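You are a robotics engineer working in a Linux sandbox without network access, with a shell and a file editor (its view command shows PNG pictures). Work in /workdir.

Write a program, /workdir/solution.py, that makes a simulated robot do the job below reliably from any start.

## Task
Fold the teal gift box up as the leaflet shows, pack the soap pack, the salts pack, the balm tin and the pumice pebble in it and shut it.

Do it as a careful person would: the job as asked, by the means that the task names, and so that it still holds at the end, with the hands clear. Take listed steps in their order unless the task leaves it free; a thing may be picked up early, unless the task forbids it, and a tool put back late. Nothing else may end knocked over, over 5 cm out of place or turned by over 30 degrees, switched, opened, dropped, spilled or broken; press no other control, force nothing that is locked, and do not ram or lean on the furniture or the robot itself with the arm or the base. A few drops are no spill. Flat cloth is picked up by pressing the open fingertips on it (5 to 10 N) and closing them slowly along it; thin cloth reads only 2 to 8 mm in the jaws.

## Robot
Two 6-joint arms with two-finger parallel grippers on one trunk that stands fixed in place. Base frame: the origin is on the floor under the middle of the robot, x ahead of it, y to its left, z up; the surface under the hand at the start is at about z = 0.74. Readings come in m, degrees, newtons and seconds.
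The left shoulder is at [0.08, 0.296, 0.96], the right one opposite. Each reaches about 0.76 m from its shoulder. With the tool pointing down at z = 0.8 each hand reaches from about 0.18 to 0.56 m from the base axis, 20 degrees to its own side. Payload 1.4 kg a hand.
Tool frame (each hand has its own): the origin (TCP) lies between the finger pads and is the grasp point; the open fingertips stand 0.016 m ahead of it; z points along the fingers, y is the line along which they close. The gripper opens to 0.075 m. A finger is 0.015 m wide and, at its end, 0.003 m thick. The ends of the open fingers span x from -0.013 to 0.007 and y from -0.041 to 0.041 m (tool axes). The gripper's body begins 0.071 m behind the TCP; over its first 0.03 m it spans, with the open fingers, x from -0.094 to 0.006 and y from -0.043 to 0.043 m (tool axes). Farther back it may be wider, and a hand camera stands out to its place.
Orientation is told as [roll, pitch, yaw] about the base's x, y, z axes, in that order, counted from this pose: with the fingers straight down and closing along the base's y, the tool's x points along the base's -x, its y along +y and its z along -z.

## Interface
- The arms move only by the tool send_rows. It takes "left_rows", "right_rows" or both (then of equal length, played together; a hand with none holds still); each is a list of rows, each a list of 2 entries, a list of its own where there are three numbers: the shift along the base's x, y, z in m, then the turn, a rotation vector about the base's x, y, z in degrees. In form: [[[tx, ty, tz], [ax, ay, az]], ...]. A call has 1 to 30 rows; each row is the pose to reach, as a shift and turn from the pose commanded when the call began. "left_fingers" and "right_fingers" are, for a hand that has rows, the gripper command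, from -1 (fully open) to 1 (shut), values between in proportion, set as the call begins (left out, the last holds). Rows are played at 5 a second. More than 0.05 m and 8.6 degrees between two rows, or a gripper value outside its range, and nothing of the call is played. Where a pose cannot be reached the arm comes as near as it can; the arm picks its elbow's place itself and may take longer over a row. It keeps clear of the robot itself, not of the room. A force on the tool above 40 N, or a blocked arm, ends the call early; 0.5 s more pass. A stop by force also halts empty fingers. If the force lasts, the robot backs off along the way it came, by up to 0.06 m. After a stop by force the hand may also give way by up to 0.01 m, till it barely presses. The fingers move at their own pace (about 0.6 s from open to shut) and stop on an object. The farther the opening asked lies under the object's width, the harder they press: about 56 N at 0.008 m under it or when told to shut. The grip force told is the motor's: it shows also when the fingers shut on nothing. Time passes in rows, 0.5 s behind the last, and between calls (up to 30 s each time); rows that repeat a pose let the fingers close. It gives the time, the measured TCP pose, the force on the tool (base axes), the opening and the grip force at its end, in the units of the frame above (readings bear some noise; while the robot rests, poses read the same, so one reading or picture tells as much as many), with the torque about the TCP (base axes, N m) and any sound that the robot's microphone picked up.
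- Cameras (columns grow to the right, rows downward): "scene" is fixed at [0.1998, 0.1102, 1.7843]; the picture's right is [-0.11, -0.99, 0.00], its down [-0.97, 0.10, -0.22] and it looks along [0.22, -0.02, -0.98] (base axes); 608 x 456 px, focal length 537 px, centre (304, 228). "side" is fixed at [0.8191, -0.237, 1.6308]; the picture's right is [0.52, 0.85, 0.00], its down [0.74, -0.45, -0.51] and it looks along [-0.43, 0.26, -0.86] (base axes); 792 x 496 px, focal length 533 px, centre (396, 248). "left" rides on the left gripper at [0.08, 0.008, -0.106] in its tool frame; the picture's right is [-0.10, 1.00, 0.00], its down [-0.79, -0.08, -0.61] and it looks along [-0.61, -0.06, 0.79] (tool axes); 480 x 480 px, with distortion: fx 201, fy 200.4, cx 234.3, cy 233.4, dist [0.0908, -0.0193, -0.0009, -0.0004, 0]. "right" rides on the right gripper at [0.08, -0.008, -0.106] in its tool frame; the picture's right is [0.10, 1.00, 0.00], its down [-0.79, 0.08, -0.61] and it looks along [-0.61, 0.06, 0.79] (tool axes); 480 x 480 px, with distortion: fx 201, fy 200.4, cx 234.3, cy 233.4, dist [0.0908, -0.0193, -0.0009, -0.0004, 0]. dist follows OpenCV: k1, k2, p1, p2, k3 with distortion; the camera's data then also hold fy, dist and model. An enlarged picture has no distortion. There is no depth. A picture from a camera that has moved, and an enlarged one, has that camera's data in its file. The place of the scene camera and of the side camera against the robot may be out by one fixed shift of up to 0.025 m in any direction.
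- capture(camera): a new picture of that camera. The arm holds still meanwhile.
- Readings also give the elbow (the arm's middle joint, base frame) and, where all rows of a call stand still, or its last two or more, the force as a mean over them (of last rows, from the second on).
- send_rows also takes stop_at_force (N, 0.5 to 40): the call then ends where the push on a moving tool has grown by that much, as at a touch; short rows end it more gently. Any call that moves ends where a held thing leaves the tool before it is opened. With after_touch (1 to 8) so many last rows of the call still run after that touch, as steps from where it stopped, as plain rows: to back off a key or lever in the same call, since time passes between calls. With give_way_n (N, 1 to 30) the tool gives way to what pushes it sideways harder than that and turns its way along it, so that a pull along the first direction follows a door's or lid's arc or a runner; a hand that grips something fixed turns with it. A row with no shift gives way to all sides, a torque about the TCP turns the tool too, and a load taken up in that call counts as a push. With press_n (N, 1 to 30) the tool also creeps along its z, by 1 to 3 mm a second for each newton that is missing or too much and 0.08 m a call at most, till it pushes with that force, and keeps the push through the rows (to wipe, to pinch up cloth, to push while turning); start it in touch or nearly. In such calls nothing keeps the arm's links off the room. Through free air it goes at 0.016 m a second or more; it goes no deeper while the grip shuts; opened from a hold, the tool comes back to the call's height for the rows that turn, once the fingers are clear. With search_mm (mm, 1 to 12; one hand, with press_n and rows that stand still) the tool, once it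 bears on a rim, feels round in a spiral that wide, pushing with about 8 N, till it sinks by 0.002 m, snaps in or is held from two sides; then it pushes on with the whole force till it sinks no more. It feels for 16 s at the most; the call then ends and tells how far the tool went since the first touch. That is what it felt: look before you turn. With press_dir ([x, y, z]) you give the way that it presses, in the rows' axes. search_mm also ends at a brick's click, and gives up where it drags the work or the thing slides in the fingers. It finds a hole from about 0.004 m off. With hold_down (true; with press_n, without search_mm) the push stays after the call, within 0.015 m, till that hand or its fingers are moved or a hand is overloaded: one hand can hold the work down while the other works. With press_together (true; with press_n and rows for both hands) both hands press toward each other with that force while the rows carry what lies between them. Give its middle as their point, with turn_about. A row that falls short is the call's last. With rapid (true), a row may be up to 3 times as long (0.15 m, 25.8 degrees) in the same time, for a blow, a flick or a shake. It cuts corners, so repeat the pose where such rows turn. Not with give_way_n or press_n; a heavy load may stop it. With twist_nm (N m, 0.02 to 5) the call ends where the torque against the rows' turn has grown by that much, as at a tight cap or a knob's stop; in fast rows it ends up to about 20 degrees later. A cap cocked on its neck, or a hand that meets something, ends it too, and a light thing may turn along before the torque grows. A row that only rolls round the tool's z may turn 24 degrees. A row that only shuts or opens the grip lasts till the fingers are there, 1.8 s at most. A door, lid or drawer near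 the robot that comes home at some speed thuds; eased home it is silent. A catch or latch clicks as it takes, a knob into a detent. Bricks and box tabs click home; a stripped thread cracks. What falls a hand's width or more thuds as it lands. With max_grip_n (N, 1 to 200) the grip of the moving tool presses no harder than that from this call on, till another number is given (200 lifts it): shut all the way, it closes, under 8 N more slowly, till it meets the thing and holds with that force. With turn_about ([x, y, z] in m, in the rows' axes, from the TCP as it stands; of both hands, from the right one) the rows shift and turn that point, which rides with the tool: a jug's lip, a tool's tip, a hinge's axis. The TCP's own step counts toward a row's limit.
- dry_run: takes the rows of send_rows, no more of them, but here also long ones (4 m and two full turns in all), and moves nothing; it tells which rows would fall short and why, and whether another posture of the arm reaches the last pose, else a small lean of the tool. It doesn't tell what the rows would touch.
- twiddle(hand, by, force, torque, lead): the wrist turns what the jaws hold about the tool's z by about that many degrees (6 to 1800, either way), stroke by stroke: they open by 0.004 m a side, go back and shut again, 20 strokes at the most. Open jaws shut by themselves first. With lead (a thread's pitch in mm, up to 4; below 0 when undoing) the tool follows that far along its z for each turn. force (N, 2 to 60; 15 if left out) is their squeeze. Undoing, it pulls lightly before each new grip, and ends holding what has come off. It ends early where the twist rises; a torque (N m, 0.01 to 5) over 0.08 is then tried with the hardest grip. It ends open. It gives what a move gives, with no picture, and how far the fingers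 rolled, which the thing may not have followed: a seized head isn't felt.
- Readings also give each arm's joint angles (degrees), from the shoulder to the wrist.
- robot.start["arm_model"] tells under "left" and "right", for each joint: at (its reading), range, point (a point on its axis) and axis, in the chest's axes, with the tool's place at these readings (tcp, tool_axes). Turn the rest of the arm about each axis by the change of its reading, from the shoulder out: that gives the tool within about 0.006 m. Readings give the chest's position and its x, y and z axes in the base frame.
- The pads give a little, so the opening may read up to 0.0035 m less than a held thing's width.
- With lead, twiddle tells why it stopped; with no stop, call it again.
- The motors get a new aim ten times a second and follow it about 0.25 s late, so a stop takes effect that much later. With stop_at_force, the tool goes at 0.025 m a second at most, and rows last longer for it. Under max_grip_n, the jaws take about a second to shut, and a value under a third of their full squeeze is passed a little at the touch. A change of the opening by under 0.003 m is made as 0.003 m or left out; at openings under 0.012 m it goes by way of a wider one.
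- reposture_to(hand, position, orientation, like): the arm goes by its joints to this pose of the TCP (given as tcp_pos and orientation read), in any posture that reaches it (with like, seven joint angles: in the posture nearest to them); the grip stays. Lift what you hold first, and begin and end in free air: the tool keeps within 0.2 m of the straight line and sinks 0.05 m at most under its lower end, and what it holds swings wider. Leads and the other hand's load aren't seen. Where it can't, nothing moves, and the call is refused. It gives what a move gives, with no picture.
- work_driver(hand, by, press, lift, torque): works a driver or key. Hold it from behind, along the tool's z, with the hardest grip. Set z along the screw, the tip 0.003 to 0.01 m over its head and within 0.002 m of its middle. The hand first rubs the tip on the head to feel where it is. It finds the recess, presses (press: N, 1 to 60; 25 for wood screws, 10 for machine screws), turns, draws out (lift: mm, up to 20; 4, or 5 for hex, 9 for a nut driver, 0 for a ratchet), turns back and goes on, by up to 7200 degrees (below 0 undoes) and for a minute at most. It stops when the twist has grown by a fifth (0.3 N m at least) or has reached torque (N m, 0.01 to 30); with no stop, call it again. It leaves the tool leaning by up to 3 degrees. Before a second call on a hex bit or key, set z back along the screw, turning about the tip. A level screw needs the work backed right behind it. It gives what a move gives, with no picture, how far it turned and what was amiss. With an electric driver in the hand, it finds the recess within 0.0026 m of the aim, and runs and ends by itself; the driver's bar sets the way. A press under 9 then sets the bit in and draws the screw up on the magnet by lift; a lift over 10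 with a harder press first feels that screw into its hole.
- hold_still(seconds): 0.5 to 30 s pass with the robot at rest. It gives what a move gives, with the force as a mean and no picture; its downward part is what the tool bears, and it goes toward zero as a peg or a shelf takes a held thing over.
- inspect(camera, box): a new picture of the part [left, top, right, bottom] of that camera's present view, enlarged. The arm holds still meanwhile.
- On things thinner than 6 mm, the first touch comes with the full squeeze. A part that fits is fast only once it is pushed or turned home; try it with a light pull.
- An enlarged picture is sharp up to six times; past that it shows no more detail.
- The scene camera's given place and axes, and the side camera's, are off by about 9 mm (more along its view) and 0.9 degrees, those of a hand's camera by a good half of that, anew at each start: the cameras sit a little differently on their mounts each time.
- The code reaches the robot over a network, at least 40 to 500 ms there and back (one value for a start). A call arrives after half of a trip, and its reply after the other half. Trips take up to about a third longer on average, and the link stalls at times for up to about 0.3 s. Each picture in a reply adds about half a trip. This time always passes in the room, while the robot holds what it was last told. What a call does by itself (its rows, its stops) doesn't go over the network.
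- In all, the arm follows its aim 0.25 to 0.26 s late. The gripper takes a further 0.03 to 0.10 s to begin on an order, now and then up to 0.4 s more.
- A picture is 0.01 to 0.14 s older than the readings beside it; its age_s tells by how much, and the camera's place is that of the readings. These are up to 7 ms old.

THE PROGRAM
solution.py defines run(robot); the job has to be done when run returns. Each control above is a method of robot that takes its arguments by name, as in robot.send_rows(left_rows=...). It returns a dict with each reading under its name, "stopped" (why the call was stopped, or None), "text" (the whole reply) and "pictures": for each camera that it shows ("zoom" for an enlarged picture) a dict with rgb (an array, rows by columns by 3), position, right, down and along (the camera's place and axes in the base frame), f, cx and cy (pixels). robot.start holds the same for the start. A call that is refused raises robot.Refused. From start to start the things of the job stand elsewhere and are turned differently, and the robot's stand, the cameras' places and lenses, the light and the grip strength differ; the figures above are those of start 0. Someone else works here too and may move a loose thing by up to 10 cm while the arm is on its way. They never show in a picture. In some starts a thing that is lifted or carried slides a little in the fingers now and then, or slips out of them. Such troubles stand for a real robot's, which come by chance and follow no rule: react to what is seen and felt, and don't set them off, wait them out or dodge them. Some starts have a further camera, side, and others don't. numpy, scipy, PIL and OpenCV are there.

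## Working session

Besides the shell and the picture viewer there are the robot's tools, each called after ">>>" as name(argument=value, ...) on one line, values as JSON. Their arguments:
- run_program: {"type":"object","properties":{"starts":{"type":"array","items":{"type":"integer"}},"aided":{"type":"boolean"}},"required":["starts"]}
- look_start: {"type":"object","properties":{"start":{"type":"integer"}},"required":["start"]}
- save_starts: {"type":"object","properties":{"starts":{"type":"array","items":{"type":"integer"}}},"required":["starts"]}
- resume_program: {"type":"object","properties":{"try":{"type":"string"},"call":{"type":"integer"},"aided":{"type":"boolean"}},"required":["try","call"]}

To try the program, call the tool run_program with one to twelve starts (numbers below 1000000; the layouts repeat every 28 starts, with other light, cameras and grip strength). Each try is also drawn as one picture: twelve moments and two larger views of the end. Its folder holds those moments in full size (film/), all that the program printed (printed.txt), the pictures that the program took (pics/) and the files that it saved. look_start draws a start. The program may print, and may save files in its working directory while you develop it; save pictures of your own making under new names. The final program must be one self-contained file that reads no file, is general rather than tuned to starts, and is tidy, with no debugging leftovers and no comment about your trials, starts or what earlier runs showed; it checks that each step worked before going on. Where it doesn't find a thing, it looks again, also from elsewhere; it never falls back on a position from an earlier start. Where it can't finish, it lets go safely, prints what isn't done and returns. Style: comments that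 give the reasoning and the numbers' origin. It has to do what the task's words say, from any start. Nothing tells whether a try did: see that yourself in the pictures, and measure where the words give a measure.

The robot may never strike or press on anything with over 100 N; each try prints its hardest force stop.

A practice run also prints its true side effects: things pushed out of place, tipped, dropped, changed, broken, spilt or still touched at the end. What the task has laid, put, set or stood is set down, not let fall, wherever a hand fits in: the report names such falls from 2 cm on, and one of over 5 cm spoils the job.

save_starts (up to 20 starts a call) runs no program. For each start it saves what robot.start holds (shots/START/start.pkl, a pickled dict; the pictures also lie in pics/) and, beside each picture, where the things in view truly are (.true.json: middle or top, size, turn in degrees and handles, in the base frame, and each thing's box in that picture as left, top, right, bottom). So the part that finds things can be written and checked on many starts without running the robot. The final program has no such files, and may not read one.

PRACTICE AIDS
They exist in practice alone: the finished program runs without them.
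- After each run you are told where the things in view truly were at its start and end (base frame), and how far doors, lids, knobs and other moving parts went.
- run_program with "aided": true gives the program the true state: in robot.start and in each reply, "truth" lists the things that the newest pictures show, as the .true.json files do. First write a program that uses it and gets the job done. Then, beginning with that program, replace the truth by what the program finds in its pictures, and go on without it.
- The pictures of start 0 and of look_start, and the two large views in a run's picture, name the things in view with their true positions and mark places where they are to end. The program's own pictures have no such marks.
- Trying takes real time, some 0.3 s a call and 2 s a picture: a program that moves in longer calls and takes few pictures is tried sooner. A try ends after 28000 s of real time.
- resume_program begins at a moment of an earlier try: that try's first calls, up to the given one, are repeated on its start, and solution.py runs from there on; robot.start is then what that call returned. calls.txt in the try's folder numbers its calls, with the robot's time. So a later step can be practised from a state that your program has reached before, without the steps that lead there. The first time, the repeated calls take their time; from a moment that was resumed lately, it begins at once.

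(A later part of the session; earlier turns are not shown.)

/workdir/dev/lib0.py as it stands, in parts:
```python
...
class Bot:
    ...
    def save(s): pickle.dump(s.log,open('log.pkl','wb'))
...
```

>>> run_program(starts=[156,157,158,159,160,161,162,163,164,165,166,167])

```text
start 156: the program ran to its end; ended at 1495 s after 693 calls; force stops 2, the hardest at 45 N; side effects: none; picture: runs/106_start156/film.png
truly, at the start (base frame, m): teal gift box middle [0.427, 0.098, 0.741], turned 172.0 degrees; soap pack middle [0.432, 0.443, 0.751], turned -97.0 degrees; teal gift box inside top [0.427, 0.097, 0.743], turned 172.0 degrees; salts pack middle [0.536, -0.264, 0.751], turned 126.0 degrees; balm tin middle [0.386, -0.313, 0.75], turned -168.0 degrees; pumice pebble middle [0.523, 0.4, 0.751], turned -26.0 degrees; teal gift box right lid wing middle [0.282, -0.114, 0.741], turned to 0.0 degrees (shut 90.0, open 0.0); teal gift box right front ear middle [0.318, 0.231, 0.741], turned to -0.0 degrees (shut 90.0, open 0.0); teal gift box lid middle [0.398, -0.126, 0.741], turned to 0.0 degrees (shut 90.0, open 0.0); teal gift box inner wall middle [0.449, 0.267, 0.741], turned to 0.0 degrees (shut 90.0, open 0.0); teal gift box wall top middle [0.446, 0.24, 0.741], turned to -0.0 degrees (shut 90.0, open 0.0); teal gift box right back ear middle [0.288, 0.001, 0.741], turned to 0.0 degrees (shut 90.0, open 0.0); teal gift box front wall middle [0.442, 0.213, 0.741], turned to -0.0 degrees (shut 90.0, open 0.0); teal gift box back wall middle [0.412, -0.016, 0.741], turned to -0.0 degrees (shut 90.0, open 0.0); teal gift box lid flap middle [0.384, -0.231, 0.741], turned to 0.0 degrees (shut 90.0, open 0.0); teal gift box right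 side middle [0.303, 0.115, 0.741], turned to 0.0 degrees (shut 90.0, open 0.0)
truly, at the end (base frame, m): teal gift box middle [0.428, 0.087, 0.741], turned 171.0 degrees; soap pack middle [0.481, 0.115, 0.754], turned 170.0 degrees; teal gift box inside top [0.428, 0.085, 0.743], turned 171.0 degrees; salts pack middle [0.465, 0.041, 0.754], turned 170.0 degrees; balm tin middle [0.381, 0.053, 0.753], turned 92.0 degrees; pumice pebble middle [0.394, 0.129, 0.754], turned -9.0 degrees; teal gift box right front ear middle [0.371, 0.186, 0.766], turned to 89.6 degrees (shut 90.0, open 0.0); teal gift box wall top middle [0.443, 0.174, 0.79], turned to 85.5 degrees (shut 90.0, open 0.0); teal gift box front wall middle [0.443, 0.178, 0.766], turned to 89.4 degrees (shut 90.0, open 0.0); teal gift box inner wall middle [0.442, 0.171, 0.766], turned to 93.6 degrees (shut 90.0, open 0.0); teal gift box lid flap middle [0.442, 0.166, 0.763], turned to 85.6 degrees (shut 90.0, open 0.0); teal gift box right side middle [0.328, 0.104, 0.766], turned to 89.6 degrees (shut 90.0, open 0.0); teal gift box right lid wing middle [0.333, 0.099, 0.767], turned to 91.9 degrees (shut 90.0, open 0.0); teal gift box left front ear middle [0.514, 0.162, 0.766], turned to 89.6 degrees (shut 90.0, open 0.0)
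truly, parts that move: teal gift box right lid wing turns from 90 (shut) to 0 (open) degrees: 0 at the start, 0 to 154.7 on the way, 91.9 at the end; teal gift box right front ear turns from 90 (shut) to 0 (open) degrees: -0 at the start, -16.2 to 145.4 on the way, 89.6 at the end; teal gift box lid turns from 90 (shut) to 0 (open) degrees: 0 at the start, -1.9 to 94.6 on the way, 94.2 at the end; teal gift box inner wall turns from 90 (shut) to 0 (open) degrees: 0 at the start, 0 to 132.3 on the way, 93.6 at the end; teal gift box wall top turns from 90 (shut) to 0 (open) degrees: -0 at the start, -0.6 to 89.8 on the way, 85.5 at the end; teal gift box right back ear turns from 90 (shut) to 0 (open) degrees: 0 at the start, -16.6 to 156.3 on the way, 90.2 at the end; teal gift box front wall turns from 90 (shut) to 0 (open) degrees: -0 at the start, -0.3 to 90.6 on the way, 89.4 at the end; teal gift box back wall turns from 90 (shut) to 0 (open) degrees: -0 at the start, -3.4 to 90.6 on the way, 87.9 at the end
The box is folded, packed and shut.

start 157: the program ran to its end; ended at 1307 s after 587 calls; force stops 2, the hardest at 51 N; side effects: none; picture: runs/106_start157/film.png
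truly, at the start (base frame, m): teal gift box middle [0.47, 0.074, 0.741], turned 152.0 degrees; soap pack middle [0.42, 0.405, 0.751], turned 177.0 degrees; teal gift box inside top [0.469, 0.072, 0.743], turned 152.0 degrees; salts pack middle [0.589, -0.354, 0.751], turned -65.0 degrees; balm tin middle [0.426, -0.321, 0.75], turned -135.0 degrees; pumice pebble middle [0.534, 0.407, 0.751], turned 178.0 degrees; teal gift box right side middle [0.359, 0.133, 0.741], turned to 0.0 degrees (shut 90.0, open 0.0); teal gift box lid middle [0.363, -0.126, 0.741], turned to 0.0 degrees (shut 90.0, open 0.0); teal gift box right lid wing middle [0.26, -0.074, 0.741], turned to 0.0 degrees (shut 90.0, open 0.0); teal gift box right front ear middle [0.414, 0.237, 0.741], turned to -0.0 degrees (shut 90.0, open 0.0); teal gift box lid flap middle [0.313, -0.219, 0.741], turned to 0.0 degrees (shut 90.0, open 0.0); teal gift box back wall middle [0.415, -0.028, 0.741], turned to -0.0 degrees (shut 90.0, open 0.0); teal gift box right back ear middle [0.305, 0.031, 0.741], turned to 0.0 degrees (shut 90.0, open 0.0); teal gift box front wall middle [0.524, 0.176, 0.741], turned to -0.0 degrees (shut 90.0, open 0.0); teal gift box left lid wing middle [0.464, -0.183, 0.741], turned to 0.0 degrees (shut 90.0, open 0.0); teal gift box wall top middle [0.537, 0.2, 0.741], turned to -0.0 degrees (shut 90.0, open 0.0)
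truly, at the end (base frame, m): teal gift box middle [0.404, 0.083, 0.741], turned 174.0 degrees; soap pack middle [0.45, 0.117, 0.754], turned 175.0 degrees; teal gift box inside top [0.404, 0.081, 0.743], turned 174.0 degrees; salts pack middle [0.442, 0.035, 0.754], turned -5.0 degrees; balm tin middle [0.36, 0.045, 0.753], turned 129.0 degrees; pumice pebble middle [0.366, 0.122, 0.754], turned 174.0 degrees; teal gift box right front ear middle [0.341, 0.178, 0.766], turned to 89.6 degrees (shut 90.0, open 0.0); teal gift box wall top middle [0.413, 0.171, 0.79], turned to 84.9 degrees (shut 90.0, open 0.0); teal gift box front wall middle [0.413, 0.175, 0.766], turned to 89.4 degrees (shut 90.0, open 0.0); teal gift box inner wall middle [0.412, 0.167, 0.767], turned to 94.2 degrees (shut 90.0, open 0.0); teal gift box lid flap middle [0.412, 0.163, 0.763], turned to 85.5 degrees (shut 90.0, open 0.0); teal gift box left front ear middle [0.485, 0.164, 0.766], turned to 89.6 degrees (shut 90.0, open 0.0); teal gift box right side middle [0.303, 0.093, 0.766], turned to 89.6 degrees (shut 90.0, open 0.0); teal gift box right lid wing middle [0.308, 0.088, 0.767], turned to 91.3 degrees (shut 90.0, open 0.0)
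truly, parts that move: teal gift box right side turns from 90 (shut) to 0 (open) degrees: 0 at the start, 0 to 145.1 on the way, 89.6 at the end; teal gift box lid turns from 90 (shut) to 0 (open) degrees: 0 at the start, -2.2 to 94.7 on the way, 94.3 at the end; teal gift box right lid wing turns from 90 (shut) to 0 (open) degrees: 0 at the start, 0 to 156.4 on the way, 91.3 at the end; teal gift box right front ear turns from 90 (shut) to 0 (open) degrees: -0 at the start, -21 to 145.7 on the way, 89.6 at the end; teal gift box lid flap turns from 90 (shut) to 0 (open) degrees: 0 at the start, 0 to 119.8 on the way, 85.5 at the end; teal gift box back wall turns from 90 (shut) to 0 (open) degrees: -0 at the start, -3.4 to 90.6 on the way, 87.9 at the end; teal gift box right back ear turns from 90 (shut) to 0 (open) degrees: 0 at the start, -21.4 to 156.5 on the way, 90.1 at the end; teal gift box front wall turns from 90 (shut) to 0 (open) degrees: -0 at the start, -0.1 to 90.6 on the way, 89.4 at the end
The box is folded, packed and shut.

start 158: the program ran to its end; ended at 1225 s after 560 calls; force stops 0; side effects: none; picture: runs/106_start158/film.png
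truly, at the start (base frame, m): teal gift box middle [0.482, 0.116, 0.741], turned 176.0 degrees; soap pack middle [0.49, 0.378, 0.751], turned -66.0 degrees; teal gift box inside top [0.482, 0.114, 0.743], turned 176.0 degrees; salts pack middle [0.614, -0.32, 0.751], turned -153.0 degrees; balm tin middle [0.485, -0.344, 0.75], turned -81.0 degrees; pumice pebble middle [0.597, 0.376, 0.751], turned 65.0 degrees; teal gift box right lid wing middle [0.352, -0.106, 0.741], turned to 0.0 degrees (shut 90.0, open 0.0); teal gift box right side middle [0.357, 0.124, 0.741], turned to 0.0 degrees (shut 90.0, open 0.0); teal gift box right front ear middle [0.365, 0.241, 0.741], turned to -0.0 degrees (shut 90.0, open 0.0); teal gift box right back ear middle [0.35, 0.009, 0.741], turned to 0.0 degrees (shut 90.0, open 0.0); teal gift box front wall middle [0.49, 0.232, 0.741], turned to -0.0 degrees (shut 90.0, open 0.0); teal gift box lid middle [0.468, -0.11, 0.741], turned to 0.0 degrees (shut 90.0, open 0.0); teal gift box wall top middle [0.492, 0.259, 0.741], turned to -0.0 degrees (shut 90.0, open 0.0); teal gift box inner wall middle [0.493, 0.286, 0.741], turned to 0.0 degrees (shut 90.0, open 0.0); teal gift box back wall middle [0.475, 0.0, 0.741], turned to -0.0 degrees (shut 90.0, open 0.0); teal gift box lid flap middle [0.461, -0.216, 0.741], turned to 0.0 degrees (shut 90.0, open 0.0)
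truly, at the end (base frame, m): teal gift box middle [0.423, 0.064, 0.741], turned -177.0 degrees; soap pack middle [0.464, 0.098, 0.754], turned 4.0 degrees; teal gift box inside top [0.423, 0.062, 0.743], turned -177.0 degrees; salts pack middle [0.466, 0.031, 0.754], turned -176.0 degrees; balm tin middle [0.384, 0.02, 0.753], turned -166.0 degrees; pumice pebble middle [0.379, 0.093, 0.754], turned 4.0 degrees; teal gift box right front ear middle [0.346, 0.148, 0.766], turned to 89.6 degrees (shut 90.0, open 0.0); teal gift box wall top middle [0.418, 0.152, 0.79], turned to 85.7 degrees (shut 90.0, open 0.0); teal gift box front wall middle [0.418, 0.155, 0.766], turned to 89.4 degrees (shut 90.0, open 0.0); teal gift box inner wall middle [0.418, 0.148, 0.766], turned to 93.4 degrees (shut 90.0, open 0.0); teal gift box lid flap middle [0.419, 0.144, 0.763], turned to 85.4 degrees (shut 90.0, open 0.0); teal gift box left front ear middle [0.49, 0.156, 0.766], turned to 89.6 degrees (shut 90.0, open 0.0)
truly, parts that move: teal gift box right lid wing turns from 90 (shut) to 0 (open) degrees: 0 at the start, 0 to 156.4 on the way, 93.3 at the end; teal gift box right side turns from 90 (shut) to 0 (open) degrees: 0 at the start, 0 to 143.1 on the way, 89.6 at the end; teal gift box right front ear turns from 90 (shut) to 0 (open) degrees: -0 at the start, -14.9 to 145.3 on the way, 89.6 at the end; teal gift box right back ear turns from 90 (shut) to 0 (open) degrees: 0 at the start, -15.8 to 146.6 on the way, 90.2 at the end; teal gift box front wall turns from 90 (shut) to 0 (open) degrees: -0 at the start, -1.8 to 90.6 on the way, 89.4 at the end; teal gift box lid turns from 90 (shut) to 0 (open) degrees: 0 at the start, -3 to 94.6 on the way, 91.7 at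 the end; teal gift box wall top turns from 90 (shut) to 0 (open) degrees: -0 at the start, -0 to 89.9 on the way, 85.7 at the end; teal gift box inner wall turns from 90 (shut) to 0 (open) degrees: 0 at the start, 0 to 123.7 on the way, 93.4 at the end
The box is folded, packed and shut.

start 159: the program ran to its end; ended at 1361 s after 650 calls; force stops 0; side effects: none; picture: runs/106_start159/film.png
truly, at the start (base frame, m): teal gift box middle [0.47, 0.028, 0.741], turned -168.0 degrees; soap pack middle [0.441, 0.291, 0.751], turned -100.0 degrees; teal gift box inside top [0.47, 0.027, 0.743], turned -168.0 degrees; salts pack middle [0.594, -0.403, 0.751], turned 73.0 degrees; balm tin middle [0.452, -0.427, 0.75], turned 142.0 degrees; pumice pebble middle [0.564, 0.356, 0.751], turned -144.0 degrees; teal gift box right front ear middle [0.324, 0.118, 0.741], turned to -0.0 degrees (shut 90.0, open 0.0); teal gift box right back ear middle [0.37, -0.11, 0.741], turned to 0.0 degrees (shut 90.0, open 0.0); teal gift box right lid wing middle [0.402, -0.22, 0.741], turned to 0.0 degrees (shut 90.0, open 0.0); teal gift box wall top middle [0.441, 0.169, 0.741], turned to -0.0 degrees (shut 90.0, open 0.0); teal gift box front wall middle [0.447, 0.142, 0.741], turned to -0.0 degrees (shut 90.0, open 0.0); teal gift box inner wall middle [0.436, 0.195, 0.741], turned to 0.0 degrees (shut 90.0, open 0.0); teal gift box right side middle [0.347, 0.003, 0.741], turned to 0.0 degrees (shut 90.0, open 0.0); teal gift box back wall middle [0.493, -0.085, 0.741], turned to -0.0 degrees (shut 90.0, open 0.0); teal gift box lid middle [0.515, -0.193, 0.741], turned to 0.0 degrees (shut 90.0, open 0.0); teal gift box left front ear middle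 [0.57, 0.168, 0.741], turned to -0.0 degrees (shut 90.0, open 0.0)
truly, at the end (base frame, m): teal gift box middle [0.407, 0.055, 0.741], turned -180.0 degrees; soap pack middle [0.451, 0.091, 0.754], turned -180.0 degrees; teal gift box inside top [0.407, 0.053, 0.743], turned -180.0 degrees; salts pack middle [0.448, 0.009, 0.754], turned 0.0 degrees; balm tin middle [0.37, 0.012, 0.753], turned 52.0 degrees; pumice pebble middle [0.367, 0.088, 0.754], turned -179.0 degrees; teal gift box right front ear middle [0.334, 0.143, 0.766], turned to 89.6 degrees (shut 90.0, open 0.0); teal gift box wall top middle [0.407, 0.144, 0.79], turned to 85.4 degrees (shut 90.0, open 0.0); teal gift box front wall middle [0.407, 0.147, 0.766], turned to 89.4 degrees (shut 90.0, open 0.0); teal gift box inner wall middle [0.407, 0.14, 0.766], turned to 93.7 degrees (shut 90.0, open 0.0); teal gift box lid flap middle [0.407, 0.135, 0.763], turned to 85.7 degrees (shut 90.0, open 0.0); teal gift box left front ear middle [0.479, 0.144, 0.766], turned to 89.6 degrees (shut 90.0, open 0.0)
truly, parts that move: teal gift box right front ear turns from 90 (shut) to 0 (open) degrees: -0 at the start, -8.6 to 144.6 on the way, 89.6 at the end; teal gift box right back ear turns from 90 (shut) to 0 (open) degrees: 0 at the start, -8.9 to 156.7 on the way, 90.3 at the end; teal gift box right lid wing turns from 90 (shut) to 0 (open) degrees: 0 at the start, 0 to 155.9 on the way, 93 at the end; teal gift box wall top turns from 90 (shut) to 0 (open) degrees: -0 at the start, -0 to 89.5 on the way, 85.4 at the end; teal gift box front wall turns from 90 (shut) to 0 (open) degrees: -0 at the start, -2.1 to 90.6 on the way, 89.4 at the end; teal gift box inner wall turns from 90 (shut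) to 0 (open) degrees: 0 at the start, -0.1 to 130.2 on the way, 93.7 at the end; teal gift box right side turns from 90 (shut) to 0 (open) degrees: 0 at the start, 0 to 140.1 on the way, 89.6 at the end; teal gift box back wall turns from 90 (shut) to 0 (open) degrees: -0 at the start, -4 to 90.5 on the way, 88 at the end
The box is folded, packed and shut.

start 160: the program ran to its end; ended at 1381 s after 620 calls; force stops 0; side effects: none; picture: runs/106_start160/film.png
truly, at the start (base frame, m): teal gift box middle [0.484, -0.009, 0.741], turned 153.0 degrees; soap pack middle [0.439, 0.29, 0.751], turned -97.0 degrees; teal gift box inside top [0.483, -0.011, 0.743], turned 153.0 degrees; salts pack middle [0.609, -0.41, 0.751], turned -79.0 degrees; balm tin middle [0.477, -0.455, 0.75], turned 1.0 degrees; pumice pebble middle [0.569, 0.244, 0.751], turned 152.0 degrees; teal gift box right side middle [0.372, 0.048, 0.741], turned to 0.0 degrees (shut 90.0, open 0.0); teal gift box right front ear middle [0.426, 0.152, 0.741], turned to -0.0 degrees (shut 90.0, open 0.0); teal gift box lid middle [0.381, -0.211, 0.741], turned to -0.0 degrees (shut 90.0, open 0.0); teal gift box right lid wing middle [0.276, -0.161, 0.741], turned to 0.0 degrees (shut 90.0, open 0.0); teal gift box right back ear middle [0.32, -0.055, 0.741], turned to 0.0 degrees (shut 90.0, open 0.0); teal gift box lid flap middle [0.333, -0.305, 0.741], turned to 0.0 degrees (shut 90.0, open 0.0); teal gift box back wall middle [0.431, -0.112, 0.741], turned to -0.0 degrees (shut 90.0, open 0.0); teal gift box left lid wing middle [0.483, -0.266, 0.741], turned to 0.0 degrees (shut 90.0, open 0.0); teal gift box front wall middle [0.537, 0.094, 0.741], turned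 to -0.0 degrees (shut 90.0, open 0.0); teal gift box wall top middle [0.549, 0.118, 0.741], turned to -0.0 degrees (shut 90.0, open 0.0)
truly, at the end (base frame, m): teal gift box middle [0.437, -0.031, 0.741], turned 170.0 degrees; soap pack middle [0.483, -0.006, 0.754], turned -11.0 degrees; teal gift box inside top [0.437, -0.032, 0.743], turned 170.0 degrees; salts pack middle [0.47, -0.075, 0.754], turned -9.0 degrees; balm tin middle [0.393, -0.064, 0.753], turned -98.0 degrees; pumice pebble middle [0.404, 0.01, 0.754], turned 170.0 degrees; teal gift box right back ear middle [0.348, -0.104, 0.766], turned to 90.9 degrees (shut 90.0, open 0.0); teal gift box back wall middle [0.421, -0.121, 0.766], turned to 88.4 degrees (shut 90.0, open 0.0)
truly, parts that move: teal gift box right side turns from 90 (shut) to 0 (open) degrees: 0 at the start, 0 to 144.3 on the way, 89.6 at the end; teal gift box right front ear turns from 90 (shut) to 0 (open) degrees: -0 at the start, -18.9 to 144.4 on the way, 89.6 at the end; teal gift box lid turns from 90 (shut) to 0 (open) degrees: -0 at the start, -2.4 to 94.1 on the way, 93.8 at the end; teal gift box right lid wing turns from 90 (shut) to 0 (open) degrees: 0 at the start, 0 to 153.8 on the way, 91.4 at the end; teal gift box right back ear turns from 90 (shut) to 0 (open) degrees: 0 at the start, -19.3 to 157 on the way, 90.9 at the end; teal gift box lid flap turns from 90 (shut) to 0 (open) degrees: 0 at the start, 0 to 118.6 on the way, 86.1 at the end; teal gift box back wall turns from 90 (shut) to 0 (open) degrees: -0 at the start, -2.4 to 90.6 on the way, 88.4 at the end; teal gift box left lid wing turns from 90 (shut) to 0 (open) degrees: 0 at the start, 0 to 156.4 on the way, 92.8 at the end
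The box is folded, packed and shut.

start 161: the program ran to its end; ended at 1396 s after 646 calls; force stops 1, the hardest at 40 N; side effects: none; picture: runs/106_start161/film.png
truly, at the start (base frame, m): teal gift box middle [0.487, 0.107, 0.741], turned 163.0 degrees; soap pack middle [0.425, 0.346, 0.751], turned -93.0 degrees; teal gift box inside top [0.487, 0.106, 0.743], turned 163.0 degrees; salts pack middle [0.583, -0.395, 0.751], turned 135.0 degrees; balm tin middle [0.486, -0.381, 0.75], turned 177.0 degrees; pumice pebble middle [0.624, 0.339, 0.751], turned 159.0 degrees; teal gift box right lid wing middle [0.31, -0.078, 0.741], turned to 0.0 degrees (shut 90.0, open 0.0); teal gift box lid middle [0.421, -0.109, 0.741], turned to 0.0 degrees (shut 90.0, open 0.0); teal gift box lid flap middle [0.39, -0.21, 0.741], turned to 0.0 degrees (shut 90.0, open 0.0); teal gift box right back ear middle [0.334, 0.034, 0.741], turned to 0.0 degrees (shut 90.0, open 0.0); teal gift box back wall middle [0.453, -0.003, 0.741], turned to -0.0 degrees (shut 90.0, open 0.0); teal gift box left lid wing middle [0.531, -0.146, 0.741], turned to 0.0 degrees (shut 90.0, open 0.0); teal gift box left back ear middle [0.574, -0.039, 0.741], turned to 0.0 degrees (shut 90.0, open 0.0); teal gift box right side middle [0.367, 0.144, 0.741], turned to 0.0 degrees (shut 90.0, open 0.0); teal gift box right front ear middle [0.402, 0.256, 0.741], turned to -0.0 degrees (shut 90.0, open 0.0); teal gift box left side middle [0.608, 0.071, 0.741], turned to 0.0 degrees (shut 90.0, open 0.0)
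truly, at the end (base frame, m): teal gift box middle [0.42, 0.055, 0.741], turned -178.0 degrees; soap pack middle [0.465, 0.09, 0.754], turned -178.0 degrees; teal gift box inside top [0.42, 0.053, 0.743], turned -178.0 degrees; salts pack middle [0.465, 0.014, 0.754], turned -177.0 degrees; balm tin middle [0.379, 0.013, 0.753], turned -120.0 degrees; pumice pebble middle [0.377, 0.087, 0.754], turned -178.0 degrees; teal gift box right front ear middle [0.344, 0.141, 0.766], turned to 89.6 degrees (shut 90.0, open 0.0); teal gift box wall top middle [0.417, 0.143, 0.79], turned to 84.8 degrees (shut 90.0, open 0.0); teal gift box front wall middle [0.417, 0.147, 0.766], turned to 89.4 degrees (shut 90.0, open 0.0); teal gift box inner wall middle [0.417, 0.139, 0.767], turned to 94.3 degrees (shut 90.0, open 0.0); teal gift box lid flap middle [0.417, 0.135, 0.763], turned to 86.1 degrees (shut 90.0, open 0.0); teal gift box left front ear middle [0.489, 0.146, 0.766], turned to 89.6 degrees (shut 90.0, open 0.0)
truly, parts that move: teal gift box right lid wing turns from 90 (shut) to 0 (open) degrees: 0 at the start, 0 to 159.7 on the way, 95.1 at the end; teal gift box lid turns from 90 (shut) to 0 (open) degrees: 0 at the start, -2.9 to 93.6 on the way, 93.6 at the end; teal gift box lid flap turns from 90 (shut) to 0 (open) degrees: 0 at the start, 0 to 117.6 on the way, 86.1 at the end; teal gift box right back ear turns from 90 (shut) to 0 (open) degrees: 0 at the start, -20.1 to 156.2 on the way, 91.1 at the end; teal gift box back wall turns from 90 (shut) to 0 (open) degrees: -0 at the start, -1.8 to 90.7 on the way, 88.6 at the end; teal gift box left lid wing turns from 90 (shut) to 0 (open) degrees: 0 at the start, 0 to 161.4 on the way, 92.4 at the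 end; teal gift box left back ear turns from 90 (shut) to 0 (open) degrees: 0 at the start, -27.8 to 156.8 on the way, 93.7 at the end; teal gift box right side turns from 90 (shut) to 0 (open) degrees: 0 at the start, 0 to 144.6 on the way, 89.6 at the end
The box is folded, packed and shut.

start 162: the program ran to its end; ended at 1424 s after 622 calls; force stops 2, the hardest at 43 N; side effects: none; picture: runs/106_start162/film.png
truly, at the start (base frame, m): teal gift box middle [0.43, 0.069, 0.741], turned -173.0 degrees; soap pack middle [0.377, 0.339, 0.751], turned -71.0 degrees; teal gift box inside top [0.43, 0.067, 0.743], turned -173.0 degrees; salts pack middle [0.491, -0.369, 0.751], turned -45.0 degrees; balm tin middle [0.377, -0.358, 0.75], turned -64.0 degrees; pumice pebble middle [0.473, 0.397, 0.751], turned 128.0 degrees; teal gift box right back ear middle [0.32, -0.061, 0.741], turned to 0.0 degrees (shut 90.0, open 0.0); teal gift box right lid wing middle [0.344, -0.173, 0.741], turned to 0.0 degrees (shut 90.0, open 0.0); teal gift box right front ear middle [0.29, 0.169, 0.741], turned to -0.0 degrees (shut 90.0, open 0.0); teal gift box back wall middle [0.445, -0.046, 0.741], turned to -0.0 degrees (shut 90.0, open 0.0); teal gift box right side middle [0.305, 0.053, 0.741], turned to 0.0 degrees (shut 90.0, open 0.0); teal gift box lid middle [0.459, -0.155, 0.741], turned to 0.0 degrees (shut 90.0, open 0.0); teal gift box front wall middle [0.415, 0.184, 0.741], turned to -0.0 degrees (shut 90.0, open 0.0); teal gift box wall top middle [0.411, 0.211, 0.741], turned to -0.0 degrees (shut 90.0, open 0.0); teal gift box inner wall middle [0.408, 0.238, 0.741], turned to 0.0 degrees (shut 90.0, open 0.0); teal gift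 box lid flap middle [0.472, -0.26, 0.741], turned to 0.0 degrees (shut 90.0, open 0.0)
truly, at the end (base frame, m): teal gift box middle [0.392, 0.058, 0.741], turned -177.0 degrees; soap pack middle [0.432, 0.098, 0.754], turned 2.0 degrees; teal gift box inside top [0.392, 0.057, 0.743], turned -177.0 degrees; salts pack middle [0.431, 0.02, 0.754], turned 3.0 degrees; balm tin middle [0.353, 0.012, 0.753], turned -151.0 degrees; pumice pebble middle [0.348, 0.092, 0.754], turned -177.0 degrees; teal gift box right front ear middle [0.316, 0.144, 0.766], turned to 89.6 degrees (shut 90.0, open 0.0); teal gift box wall top middle [0.388, 0.147, 0.79], turned to 85.8 degrees (shut 90.0, open 0.0); teal gift box front wall middle [0.388, 0.15, 0.766], turned to 89.4 degrees (shut 90.0, open 0.0); teal gift box inner wall middle [0.388, 0.143, 0.766], turned to 93.3 degrees (shut 90.0, open 0.0); teal gift box lid flap middle [0.388, 0.139, 0.763], turned to 86.4 degrees (shut 90.0, open 0.0); teal gift box left front ear middle [0.46, 0.15, 0.766], turned to 89.6 degrees (shut 90.0, open 0.0)
truly, parts that move: teal gift box right back ear turns from 90 (shut) to 0 (open) degrees: 0 at the start, -10 to 156.5 on the way, 91.3 at the end; teal gift box right lid wing turns from 90 (shut) to 0 (open) degrees: 0 at the start, 0 to 157.5 on the way, 93.8 at the end; teal gift box right front ear turns from 90 (shut) to 0 (open) degrees: -0 at the start, -9.7 to 145.2 on the way, 89.6 at the end; teal gift box back wall turns from 90 (shut) to 0 (open) degrees: -0 at the start, -2.8 to 90.7 on the way, 88.8 at the end; teal gift box right side turns from 90 (shut) to 0 (open) degrees: 0 at the start, 0 to 140.6 on the way, 89.6 at the end; teal gift box lid turns from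 90 (shut) to 0 (open) degrees: 0 at the start, -2.3 to 93.4 on the way, 93.4 at the end; teal gift box front wall turns from 90 (shut) to 0 (open) degrees: -0 at the start, -0.8 to 90.6 on the way, 89.4 at the end; teal gift box wall top turns from 90 (shut) to 0 (open) degrees: -0 at the start, -0.1 to 89.6 on the way, 85.8 at the end
The box is folded, packed and shut.

start 163: the program ran to its end; ended at 1480 s after 641 calls; force stops 3, the hardest at 48 N; side effects: none; picture: runs/106_start163/film.png
truly, at the start (base frame, m): teal gift box middle [0.485, 0.097, 0.741], turned -176.0 degrees; soap pack middle [0.349, 0.397, 0.751], turned -10.0 degrees; teal gift box inside top [0.485, 0.095, 0.743], turned -176.0 degrees; salts pack middle [0.516, -0.351, 0.751], turned 60.0 degrees; balm tin middle [0.389, -0.378, 0.75], turned 165.0 degrees; pumice pebble middle [0.507, 0.388, 0.751], turned 83.0 degrees; teal gift box right front ear middle [0.353, 0.206, 0.741], turned to -0.0 degrees (shut 90.0, open 0.0); teal gift box right side middle [0.36, 0.089, 0.741], turned to 0.0 degrees (shut 90.0, open 0.0); teal gift box front wall middle [0.478, 0.212, 0.741], turned to -0.0 degrees (shut 90.0, open 0.0); teal gift box wall top middle [0.476, 0.239, 0.741], turned to -0.0 degrees (shut 90.0, open 0.0); teal gift box inner wall middle [0.475, 0.266, 0.741], turned to 0.0 degrees (shut 90.0, open 0.0); teal gift box right back ear middle [0.367, -0.026, 0.741], turned to 0.0 degrees (shut 90.0, open 0.0); teal gift box lid flap middle [0.506, -0.235, 0.741], turned to 0.0 degrees (shut 90.0, open 0.0); teal gift box back wall middle [0.493, -0.019, 0.741], turned to -0.0 degrees (shut 90.0, open 0.0); teal gift box left front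 ear middle [0.603, 0.222, 0.741], turned to -0.0 degrees (shut 90.0, open 0.0); teal gift box right lid wing middle [0.384, -0.14, 0.741], turned to 0.0 degrees (shut 90.0, open 0.0)
truly, at the end (base frame, m): teal gift box middle [0.401, 0.06, 0.741], turned 177.0 degrees; soap pack middle [0.444, 0.095, 0.754], turned -5.0 degrees; teal gift box inside top [0.401, 0.059, 0.743], turned 177.0 degrees; salts pack middle [0.437, 0.021, 0.754], turned -3.0 degrees; balm tin middle [0.358, 0.023, 0.753], turned 71.0 degrees; pumice pebble middle [0.365, 0.099, 0.754], turned -4.0 degrees; teal gift box right front ear middle [0.334, 0.153, 0.766], turned to 89.6 degrees (shut 90.0, open 0.0); teal gift box wall top middle [0.406, 0.149, 0.79], turned to 86.9 degrees (shut 90.0, open 0.0); teal gift box front wall middle [0.406, 0.152, 0.766], turned to 89.4 degrees (shut 90.0, open 0.0); teal gift box inner wall middle [0.406, 0.145, 0.766], turned to 92.2 degrees (shut 90.0, open 0.0); teal gift box lid flap middle [0.406, 0.14, 0.763], turned to 85.5 degrees (shut 90.0, open 0.0); teal gift box left front ear middle [0.479, 0.145, 0.766], turned to 89.6 degrees (shut 90.0, open 0.0)
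truly, parts that move: teal gift box right front ear turns from 90 (shut) to 0 (open) degrees: -0 at the start, -15 to 144.5 on the way, 89.6 at the end; teal gift box right side turns from 90 (shut) to 0 (open) degrees: 0 at the start, 0 to 143.2 on the way, 89.6 at the end; teal gift box front wall turns from 90 (shut) to 0 (open) degrees: -0 at the start, -1.2 to 90.6 on the way, 89.4 at the end; teal gift box wall top turns from 90 (shut) to 0 (open) degrees: -0 at the start, -0 to 90.7 on the way, 86.9 at the end; teal gift box inner wall turns from 90 (shut) to 0 (open) degrees: 0 at the start, 0 to 124 on the way, 92.2 at the end; teal gift box right back ear turns from 90 (shut) to 0 (open) degrees: 0 at the start, -16 to 157 on the way, 90.4 at the end; teal gift box lid flap turns from 90 (shut) to 0 (open) degrees: 0 at the start, 0 to 118.7 on the way, 85.5 at the end; teal gift box back wall turns from 90 (shut) to 0 (open) degrees: -0 at the start, -1.3 to 90.6 on the way, 90.5 at the end
The box is folded, packed and shut.

start 164: the program ran to its end; ended at 1304 s after 555 calls; force stops 0; side effects: none; picture: runs/106_start164/film.png
truly, at the start (base frame, m): teal gift box middle [0.494, 0.148, 0.741], turned 165.0 degrees; soap pack middle [0.398, 0.403, 0.751], turned -25.0 degrees; teal gift box inside top [0.494, 0.146, 0.743], turned 165.0 degrees; salts pack middle [0.584, -0.344, 0.751], turned -178.0 degrees; balm tin middle [0.476, -0.36, 0.75], turned 24.0 degrees; pumice pebble middle [0.586, 0.394, 0.751], turned -68.0 degrees; teal gift box right lid wing middle [0.323, -0.043, 0.741], turned to 0.0 degrees (shut 90.0, open 0.0); teal gift box lid flap middle [0.408, -0.173, 0.741], turned to 0.0 degrees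 (shut 90.0, open 0.0); teal gift box lid middle [0.435, -0.071, 0.741], turned to 0.0 degrees (shut 90.0, open 0.0); teal gift box right back ear middle [0.343, 0.069, 0.741], turned to 0.0 degrees (shut 90.0, open 0.0); teal gift box back wall middle [0.464, 0.036, 0.741], turned to -0.0 degrees (shut 90.0, open 0.0); teal gift box right side middle [0.373, 0.181, 0.741], turned to 0.0 degrees (shut 90.0, open 0.0); teal gift box left lid wing middle [0.546, -0.104, 0.741], turned to 0.0 degrees (shut 90.0, open 0.0); teal gift box right front ear middle [0.404, 0.294, 0.741], turned to -0.0 degrees (shut 90.0, open 0.0); teal gift box left back ear middle [0.585, 0.004, 0.741], turned to 0.0 degrees (shut 90.0, open 0.0); teal gift box front wall middle [0.524, 0.26, 0.741], turned to -0.0 degrees (shut 90.0, open 0.0)
truly, at the end (base frame, m): teal gift box middle [0.423, 0.062, 0.741], turned -175.0 degrees; soap pack middle [0.463, 0.099, 0.754], turned 5.0 degrees; teal gift box inside top [0.423, 0.06, 0.743], turned -175.0 degrees; salts pack middle [0.47, 0.021, 0.754], turned -174.0 degrees; balm tin middle [0.383, 0.019, 0.753], turned -61.0 degrees; pumice pebble middle [0.379, 0.092, 0.754], turned 3.0 degrees; teal gift box right front ear middle [0.344, 0.143, 0.766], turned to 89.6 degrees (shut 90.0, open 0.0); teal gift box wall top middle [0.416, 0.15, 0.79], turned to 85.3 degrees (shut 90.0, open 0.0); teal gift box front wall middle [0.415, 0.153, 0.766], turned to 89.4 degrees (shut 90.0, open 0.0); teal gift box inner wall middle [0.416, 0.146, 0.766], turned to 93.8 degrees (shut 90.0, open 0.0); teal gift box lid flap middle [0.416, 0.142, 0.763], turned to 85.4 degrees (shut 90.0, open 0.0); teal gift box left front ear middle [0.488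, 0.156, 0.766], turned to 89.6 degrees (shut 90.0, open 0.0)
truly, parts that move: teal gift box right lid wing turns from 90 (shut) to 0 (open) degrees: 0 at the start, 0 to 155.3 on the way, 92.5 at the end; teal gift box lid flap turns from 90 (shut) to 0 (open) degrees: 0 at the start, 0 to 119.2 on the way, 85.4 at the end; teal gift box lid turns from 90 (shut) to 0 (open) degrees: 0 at the start, -1.8 to 94.7 on the way, 91.7 at the end; teal gift box right back ear turns from 90 (shut) to 0 (open) degrees: 0 at the start, -18.5 to 156.8 on the way, 90.3 at the end; teal gift box back wall turns from 90 (shut) to 0 (open) degrees: -0 at the start, -2.4 to 90.6 on the way, 90.5 at the end; teal gift box right side turns from 90 (shut) to 0 (open) degrees: 0 at the start, 0 to 144 on the way, 89.6 at the end; teal gift box left lid wing turns from 90 (shut) to 0 (open) degrees: 0 at the start, -0.3 to 154.3 on the way, 89.9 at the end; teal gift box right front ear turns from 90 (shut) to 0 (open) degrees: -0 at the start, -18.2 to 145.5 on the way, 89.6 at the end
The box is folded, packed and shut.

start 165: the program ran to its end; ended at 1491 s after 581 calls; force stops 2, the hardest at 43 N; side effects: none; picture: runs/106_start165/film.png
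truly, at the start (base frame, m): teal gift box middle [0.489, 0.01, 0.741], turned 149.0 degrees; soap pack middle [0.427, 0.257, 0.751], turned -25.0 degrees; teal gift box inside top [0.488, 0.008, 0.743], turned 149.0 degrees; salts pack middle [0.594, -0.414, 0.751], turned -87.0 degrees; balm tin middle [0.393, -0.455, 0.75], turned 139.0 degrees; pumice pebble middle [0.55, 0.279, 0.751], turned -170.0 degrees; teal gift box right side middle [0.381, 0.074, 0.741], turned to 0.0 degrees (shut 90.0, open 0.0); teal gift box right back ear middle [0.322, -0.025, 0.741], turned to 0.0 degrees (shut 90.0, open 0.0); teal gift box right lid wing middle [0.272, -0.128, 0.741], turned to 0.0 degrees (shut 90.0, open 0.0); teal gift box right front ear middle [0.441, 0.175, 0.741], turned to -0.0 degrees (shut 90.0, open 0.0); teal gift box lid middle [0.373, -0.185, 0.741], turned to -0.0 degrees (shut 90.0, open 0.0); teal gift box lid flap middle [0.319, -0.276, 0.741], turned to 0.0 degrees (shut 90.0, open 0.0); teal gift box back wall middle [0.429, -0.09, 0.741], turned to -0.0 degrees (shut 90.0, open 0.0); teal gift box front wall middle [0.548, 0.109, 0.741], turned to -0.0 degrees (shut 90.0, open 0.0); teal gift box left lid wing middle [0.471, -0.246, 0.741], turned to 0.0 degrees (shut 90.0, open 0.0); teal gift box wall top middle [0.562, 0.133, 0.741], turned to -0.0 degrees (shut 90.0, open 0.0)
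truly, at the end (base frame, m): teal gift box middle [0.474, 0.061, 0.741], turned 169.0 degrees; soap pack middle [0.522, 0.086, 0.754], turned -12.0 degrees; teal gift box inside top [0.474, 0.059, 0.743], turned 169.0 degrees; salts pack middle [0.516, 0.012, 0.754], turned -11.0 degrees; balm tin middle [0.426, 0.027, 0.753], turned 69.0 degrees; pumice pebble middle [0.44, 0.102, 0.754], turned 170.0 degrees; teal gift box right front ear middle [0.419, 0.161, 0.766], turned to 89.6 degrees (shut 90.0, open 0.0); teal gift box wall top middle [0.491, 0.148, 0.79], turned to 86.3 degrees (shut 90.0, open 0.0); teal gift box front wall middle [0.491, 0.151, 0.766], turned to 89.4 degrees (shut 90.0, open 0.0); teal gift box inner wall middle [0.49, 0.144, 0.766], turned to 92.8 degrees (shut 90.0, open 0.0); teal gift box lid flap middle [0.489, 0.14, 0.764], turned to 86.0 degrees (shut 90.0, open 0.0)
truly, parts that move: teal gift box right side turns from 90 (shut) to 0 (open) degrees: 0 at the start, 0 to 145.9 on the way, 89.5 at the end; teal gift box right back ear turns from 90 (shut) to 0 (open) degrees: 0 at the start, -23.5 to 156.8 on the way, 90.2 at the end; teal gift box right lid wing turns from 90 (shut) to 0 (open) degrees: 0 at the start, 0 to 162.4 on the way, 93 at the end; teal gift box right front ear turns from 90 (shut) to 0 (open) degrees: -0 at the start, -23.1 to 145.8 on the way, 89.6 at the end; teal gift box lid turns from 90 (shut) to 0 (open) degrees: -0 at the start, -2.6 to 94.4 on the way, 91.7 at the end; teal gift box lid flap turns from 90 (shut) to 0 (open) degrees: 0 at the start, 0 to 120.2 on the way, 86 at the end; teal gift box back wall turns from 90 (shut) to 0 (open) degrees: -0 at the start, -4.9 to 90.6 on the way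, 90.5 at the end; teal gift box front wall turns from 90 (shut) to 0 (open) degrees: -0 at the start, -1 to 90.6 on the way, 89.4 at the end
The box is folded, packed and shut.

start 166: the program ran to its end; ended at 1259 s after 583 calls; force stops 2, the hardest at 47 N; side effects: none; picture: runs/106_start166/film.png
truly, at the start (base frame, m): teal gift box middle [0.481, 0.0, 0.741], turned 168.0 degrees; soap pack middle [0.454, 0.293, 0.751], turned 50.0 degrees; teal gift box inside top [0.481, -0.002, 0.743], turned 168.0 degrees; salts pack middle [0.574, -0.419, 0.751], turned -63.0 degrees; balm tin middle [0.457, -0.421, 0.75], turned -121.0 degrees; pumice pebble middle [0.595, 0.282, 0.751], turned 142.0 degrees; teal gift box right front ear middle [0.383, 0.141, 0.741], turned to -0.0 degrees (shut 90.0, open 0.0); teal gift box right side middle [0.358, 0.026, 0.741], turned to 0.0 degrees (shut 90.0, open 0.0); teal gift box right back ear middle [0.334, -0.087, 0.741], turned to 0.0 degrees (shut 90.0, open 0.0); teal gift box right lid wing middle [0.32, -0.2, 0.741], turned to 0.0 degrees (shut 90.0, open 0.0); teal gift box front wall middle [0.505, 0.113, 0.741], turned to -0.0 degrees (shut 90.0, open 0.0); teal gift box wall top middle [0.511, 0.139, 0.741], turned to -0.0 degrees (shut 90.0, open 0.0); teal gift box back wall middle [0.457, -0.114, 0.741], turned to -0.0 degrees (shut 90.0, open 0.0); teal gift box lid middle [0.433, -0.222, 0.741], turned to 0.0 degrees (shut 90.0, open 0.0); teal gift box inner wall middle [0.517, 0.166, 0.741], turned to 0.0 degrees (shut 90.0, open 0.0); teal gift box lid flap middle [0.411, -0.325, 0.741], turned to 0.0 degrees (shut 90.0, open 0.0)
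truly, at the end (base frame, m): teal gift box middle [0.418, 0.058, 0.741], turned -177.0 degrees; soap pack middle [0.461, 0.091, 0.754], turned 2.0 degrees; teal gift box inside top [0.418, 0.056, 0.743], turned -177.0 degrees; salts pack middle [0.461, 0.017, 0.754], turned 3.0 degrees; balm tin middle [0.381, 0.014, 0.753], turned 151.0 degrees; pumice pebble middle [0.382, 0.09, 0.754], turned -177.0 degrees; teal gift box right front ear middle [0.342, 0.143, 0.766], turned to 89.6 degrees (shut 90.0, open 0.0); teal gift box wall top middle [0.414, 0.146, 0.79], turned to 85.5 degrees (shut 90.0, open 0.0); teal gift box front wall middle [0.414, 0.149, 0.766], turned to 89.4 degrees (shut 90.0, open 0.0); teal gift box inner wall middle [0.414, 0.142, 0.766], turned to 93.6 degrees (shut 90.0, open 0.0); teal gift box lid flap middle [0.415, 0.138, 0.763], turned to 85.5 degrees (shut 90.0, open 0.0); teal gift box left front ear middle [0.487, 0.149, 0.766], turned to 89.6 degrees (shut 90.0, open 0.0)
truly, parts that move: teal gift box right front ear turns from 90 (shut) to 0 (open) degrees: -0 at the start, -20.5 to 145.3 on the way, 89.6 at the end; teal gift box right side turns from 90 (shut) to 0 (open) degrees: 0 at the start, 0 to 144.9 on the way, 89.6 at the end; teal gift box right back ear turns from 90 (shut) to 0 (open) degrees: 0 at the start, -20.9 to 146.3 on the way, 90.2 at the end; teal gift box right lid wing turns from 90 (shut) to 0 (open) degrees: 0 at the start, 0 to 153.2 on the way, 91.2 at the end; teal gift box front wall turns from 90 (shut) to 0 (open) degrees: -0 at the start, -2.5 to 90.6 on the way, 89.4 at the end; teal gift box wall top turns from 90 (shut) to 0 (open) degrees: -0 at the start, -0 to 89.7 on the way, 85.5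 at the end; teal gift box back wall turns from 90 (shut) to 0 (open) degrees: -0 at the start, -2.3 to 90.6 on the way, 90.5 at the end; teal gift box lid turns from 90 (shut) to 0 (open) degrees: 0 at the start, -1.9 to 94.5 on the way, 91.7 at the end
The box is folded, packed and shut.

start 167: the program ran to its end; ended at 1503 s after 680 calls; force stops 0; side effects: none; picture: runs/106_start167/film.png
truly, at the start (base frame, m): teal gift box middle [0.381, 0.013, 0.741], turned 159.0 degrees; soap pack middle [0.388, 0.34, 0.751], turned -32.0 degrees; teal gift box inside top [0.381, 0.012, 0.743], turned 159.0 degrees; salts pack middle [0.497, -0.417, 0.751], turned -178.0 degrees; balm tin middle [0.358, -0.378, 0.75], turned -160.0 degrees; pumice pebble middle [0.513, 0.315, 0.751], turned 11.0 degrees; teal gift box right front ear middle [0.306, 0.168, 0.741], turned to -0.0 degrees (shut 90.0, open 0.0); teal gift box right side middle [0.264, 0.058, 0.741], turned to 0.0 degrees (shut 90.0, open 0.0); teal gift box front wall middle [0.423, 0.122, 0.741], turned to -0.0 degrees (shut 90.0, open 0.0); teal gift box back wall middle [0.34, -0.095, 0.741], turned to -0.0 degrees (shut 90.0, open 0.0); teal gift box wall top middle [0.432, 0.147, 0.741], turned to -0.0 degrees (shut 90.0, open 0.0); teal gift box lid middle [0.301, -0.198, 0.741], turned to 0.0 degrees (shut 90.0, open 0.0); teal gift box inner wall middle [0.442, 0.172, 0.741], turned to 0.0 degrees (shut 90.0, open 0.0); teal gift box right back ear middle [0.223, -0.05, 0.741], turned to 0.0 degrees (shut 90.0, open 0.0); teal gift box right lid wing middle [0.191, -0.16, 0.741], turned to 0.0 degrees (shut 90.0, open 0.0); teal gift box left back ear middle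 [0.458, -0.139, 0.741], turned to 0.0 degrees (shut 90.0, open 0.0)
truly, at the end (base frame, m): teal gift box middle [0.4, 0.063, 0.741], turned 177.0 degrees; soap pack middle [0.445, 0.099, 0.754], turned -5.0 degrees; teal gift box inside top [0.4, 0.061, 0.743], turned 177.0 degrees; salts pack middle [0.435, 0.018, 0.754], turned 177.0 degrees; balm tin middle [0.354, 0.022, 0.753], turned 108.0 degrees; pumice pebble middle [0.367, 0.102, 0.754], turned -5.0 degrees; teal gift box right front ear middle [0.333, 0.155, 0.766], turned to 89.6 degrees (shut 90.0, open 0.0); teal gift box wall top middle [0.405, 0.151, 0.79], turned to 85.9 degrees (shut 90.0, open 0.0); teal gift box front wall middle [0.405, 0.154, 0.766], turned to 89.4 degrees (shut 90.0, open 0.0); teal gift box inner wall middle [0.405, 0.147, 0.766], turned to 93.2 degrees (shut 90.0, open 0.0); teal gift box lid flap middle [0.404, 0.143, 0.763], turned to 85.6 degrees (shut 90.0, open 0.0); teal gift box left front ear middle [0.477, 0.147, 0.766], turned to 89.6 degrees (shut 90.0, open 0.0)
truly, parts that move: teal gift box right front ear turns from 90 (shut) to 0 (open) degrees: -0 at the start, -24.9 to 146.8 on the way, 89.6 at the end; teal gift box right side turns from 90 (shut) to 0 (open) degrees: 0 at the start, 0 to 146.5 on the way, 89.6 at the end; teal gift box front wall turns from 90 (shut) to 0 (open) degrees: -0 at the start, -0.9 to 90.6 on the way, 89.4 at the end; teal gift box back wall turns from 90 (shut) to 0 (open) degrees: -0 at the start, -1.6 to 90.6 on the way, 87.9 at the end; teal gift box wall top turns from 90 (shut) to 0 (open) degrees: -0 at the start, -0.8 to 90.1 on the way, 85.9 at the end; teal gift box lid turns from 90 (shut) to 0 (open)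 degrees: 0 at the start, -2.5 to 94.6 on the way, 94.2 at the end; teal gift box inner wall turns from 90 (shut) to 0 (open) degrees: 0 at the start, 0 to 137.1 on the way, 93.2 at the end; teal gift box right back ear turns from 90 (shut) to 0 (open) degrees: 0 at the start, -25.4 to 155.9 on the way, 90.4 at the end
The box is folded, packed and shut.
```

```bash
cd /workdir; cmp solution.py bak/solution_106.py && echo same; for d in runs/106_start*; do echo "$d: $(cat $d/printed.txt | tr '\n' '|' | cut -c1-200) $(grep -ciE 'thud|left the tool' $d/calls.txt)"; done; head -3 runs/106_start156/calls.txt; grep -nE "open\(|pickle|truth|imwrite|#D|^import|^from" solution.py; sed -n 1,24p solution.py; python3 - <<'E'
import glob
from PIL import Image, ImageDraw
fs=[sorted(glob.glob(d+'/film/*.png'))[-1] for d in sorted(glob.glob('/workdir/runs/106_start*'))]
W,H=400,300
m=Image.new('RGB',(4*W,3*H))
for i,f in enumerate(fs):
    im=Image.open(f).convert('RGB').resize((W,H),Image.LANCZOS); ImageDraw.Draw(im).text((4,4),f.split('/')[3],fill='yellow'); m.paste(im,(i%4*W,i//4*H))
m.save('/workdir/pics/ends106.png')
E
```

```text
same
runs/106_start156: The box is folded, packed and shut.| 0
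runs/106_start157: The box is folded, packed and shut.| 0
runs/106_start158: The box is folded, packed and shut.| 0
runs/106_start159: The box is folded, packed and shut.| 0
runs/106_start160: The box is folded, packed and shut.| 0
runs/106_start161: The box is folded, packed and shut.| 0
runs/106_start162: The box is folded, packed and shut.| 0
runs/106_start163: The box is folded, packed and shut.| 0
runs/106_start164: The box is folded, packed and shut.| 0
runs/106_start165: The box is folded, packed and shut.| 0
runs/106_start166: The box is folded, packed and shut.| 0
runs/106_start167: The box is folded, packed and shut.| 0
1 4.5 s send_rows
2 8.1 s send_rows
3 8.2 s capture
5:from the robot, Y to the front wall, Z up.
7:import contextlib
8:import itertools
9:from collections import namedtuple
11:import cv2
12:import numpy as np
13:from scipy.optimize import least_squares
14:from scipy.spatial.transform import Rotation
"""Fold the teal gift box, pack the four things in it and shut it.

Units are mm, degrees and newtons (torques in N m); they are changed only where the robot is spoken to.
The box frame lies on the table under the middle of the box's floor: X points to the side that is farther
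from the robot, Y to the front wall, Z up.
"""
import contextlib
import itertools
from collections import namedtuple

import cv2
import numpy as np
from scipy.optimize import least_squares
from scipy.spatial.transform import Rotation

TABLE = 740.0
CARD = 3.0  # thickness of the blank
OPEN = 75.0  # widest opening of the jaws
TIP = np.array([0, 0, 16.0])  # poses here are those of the fingertips, which stand this far ahead of the TCP
EX, EY, EZ = np.eye(3)
DOWN = np.diag([-1.0, 1, -1])  # tool axes at roll = pitch = yaw = 0


class GiveUp(Exception):
```

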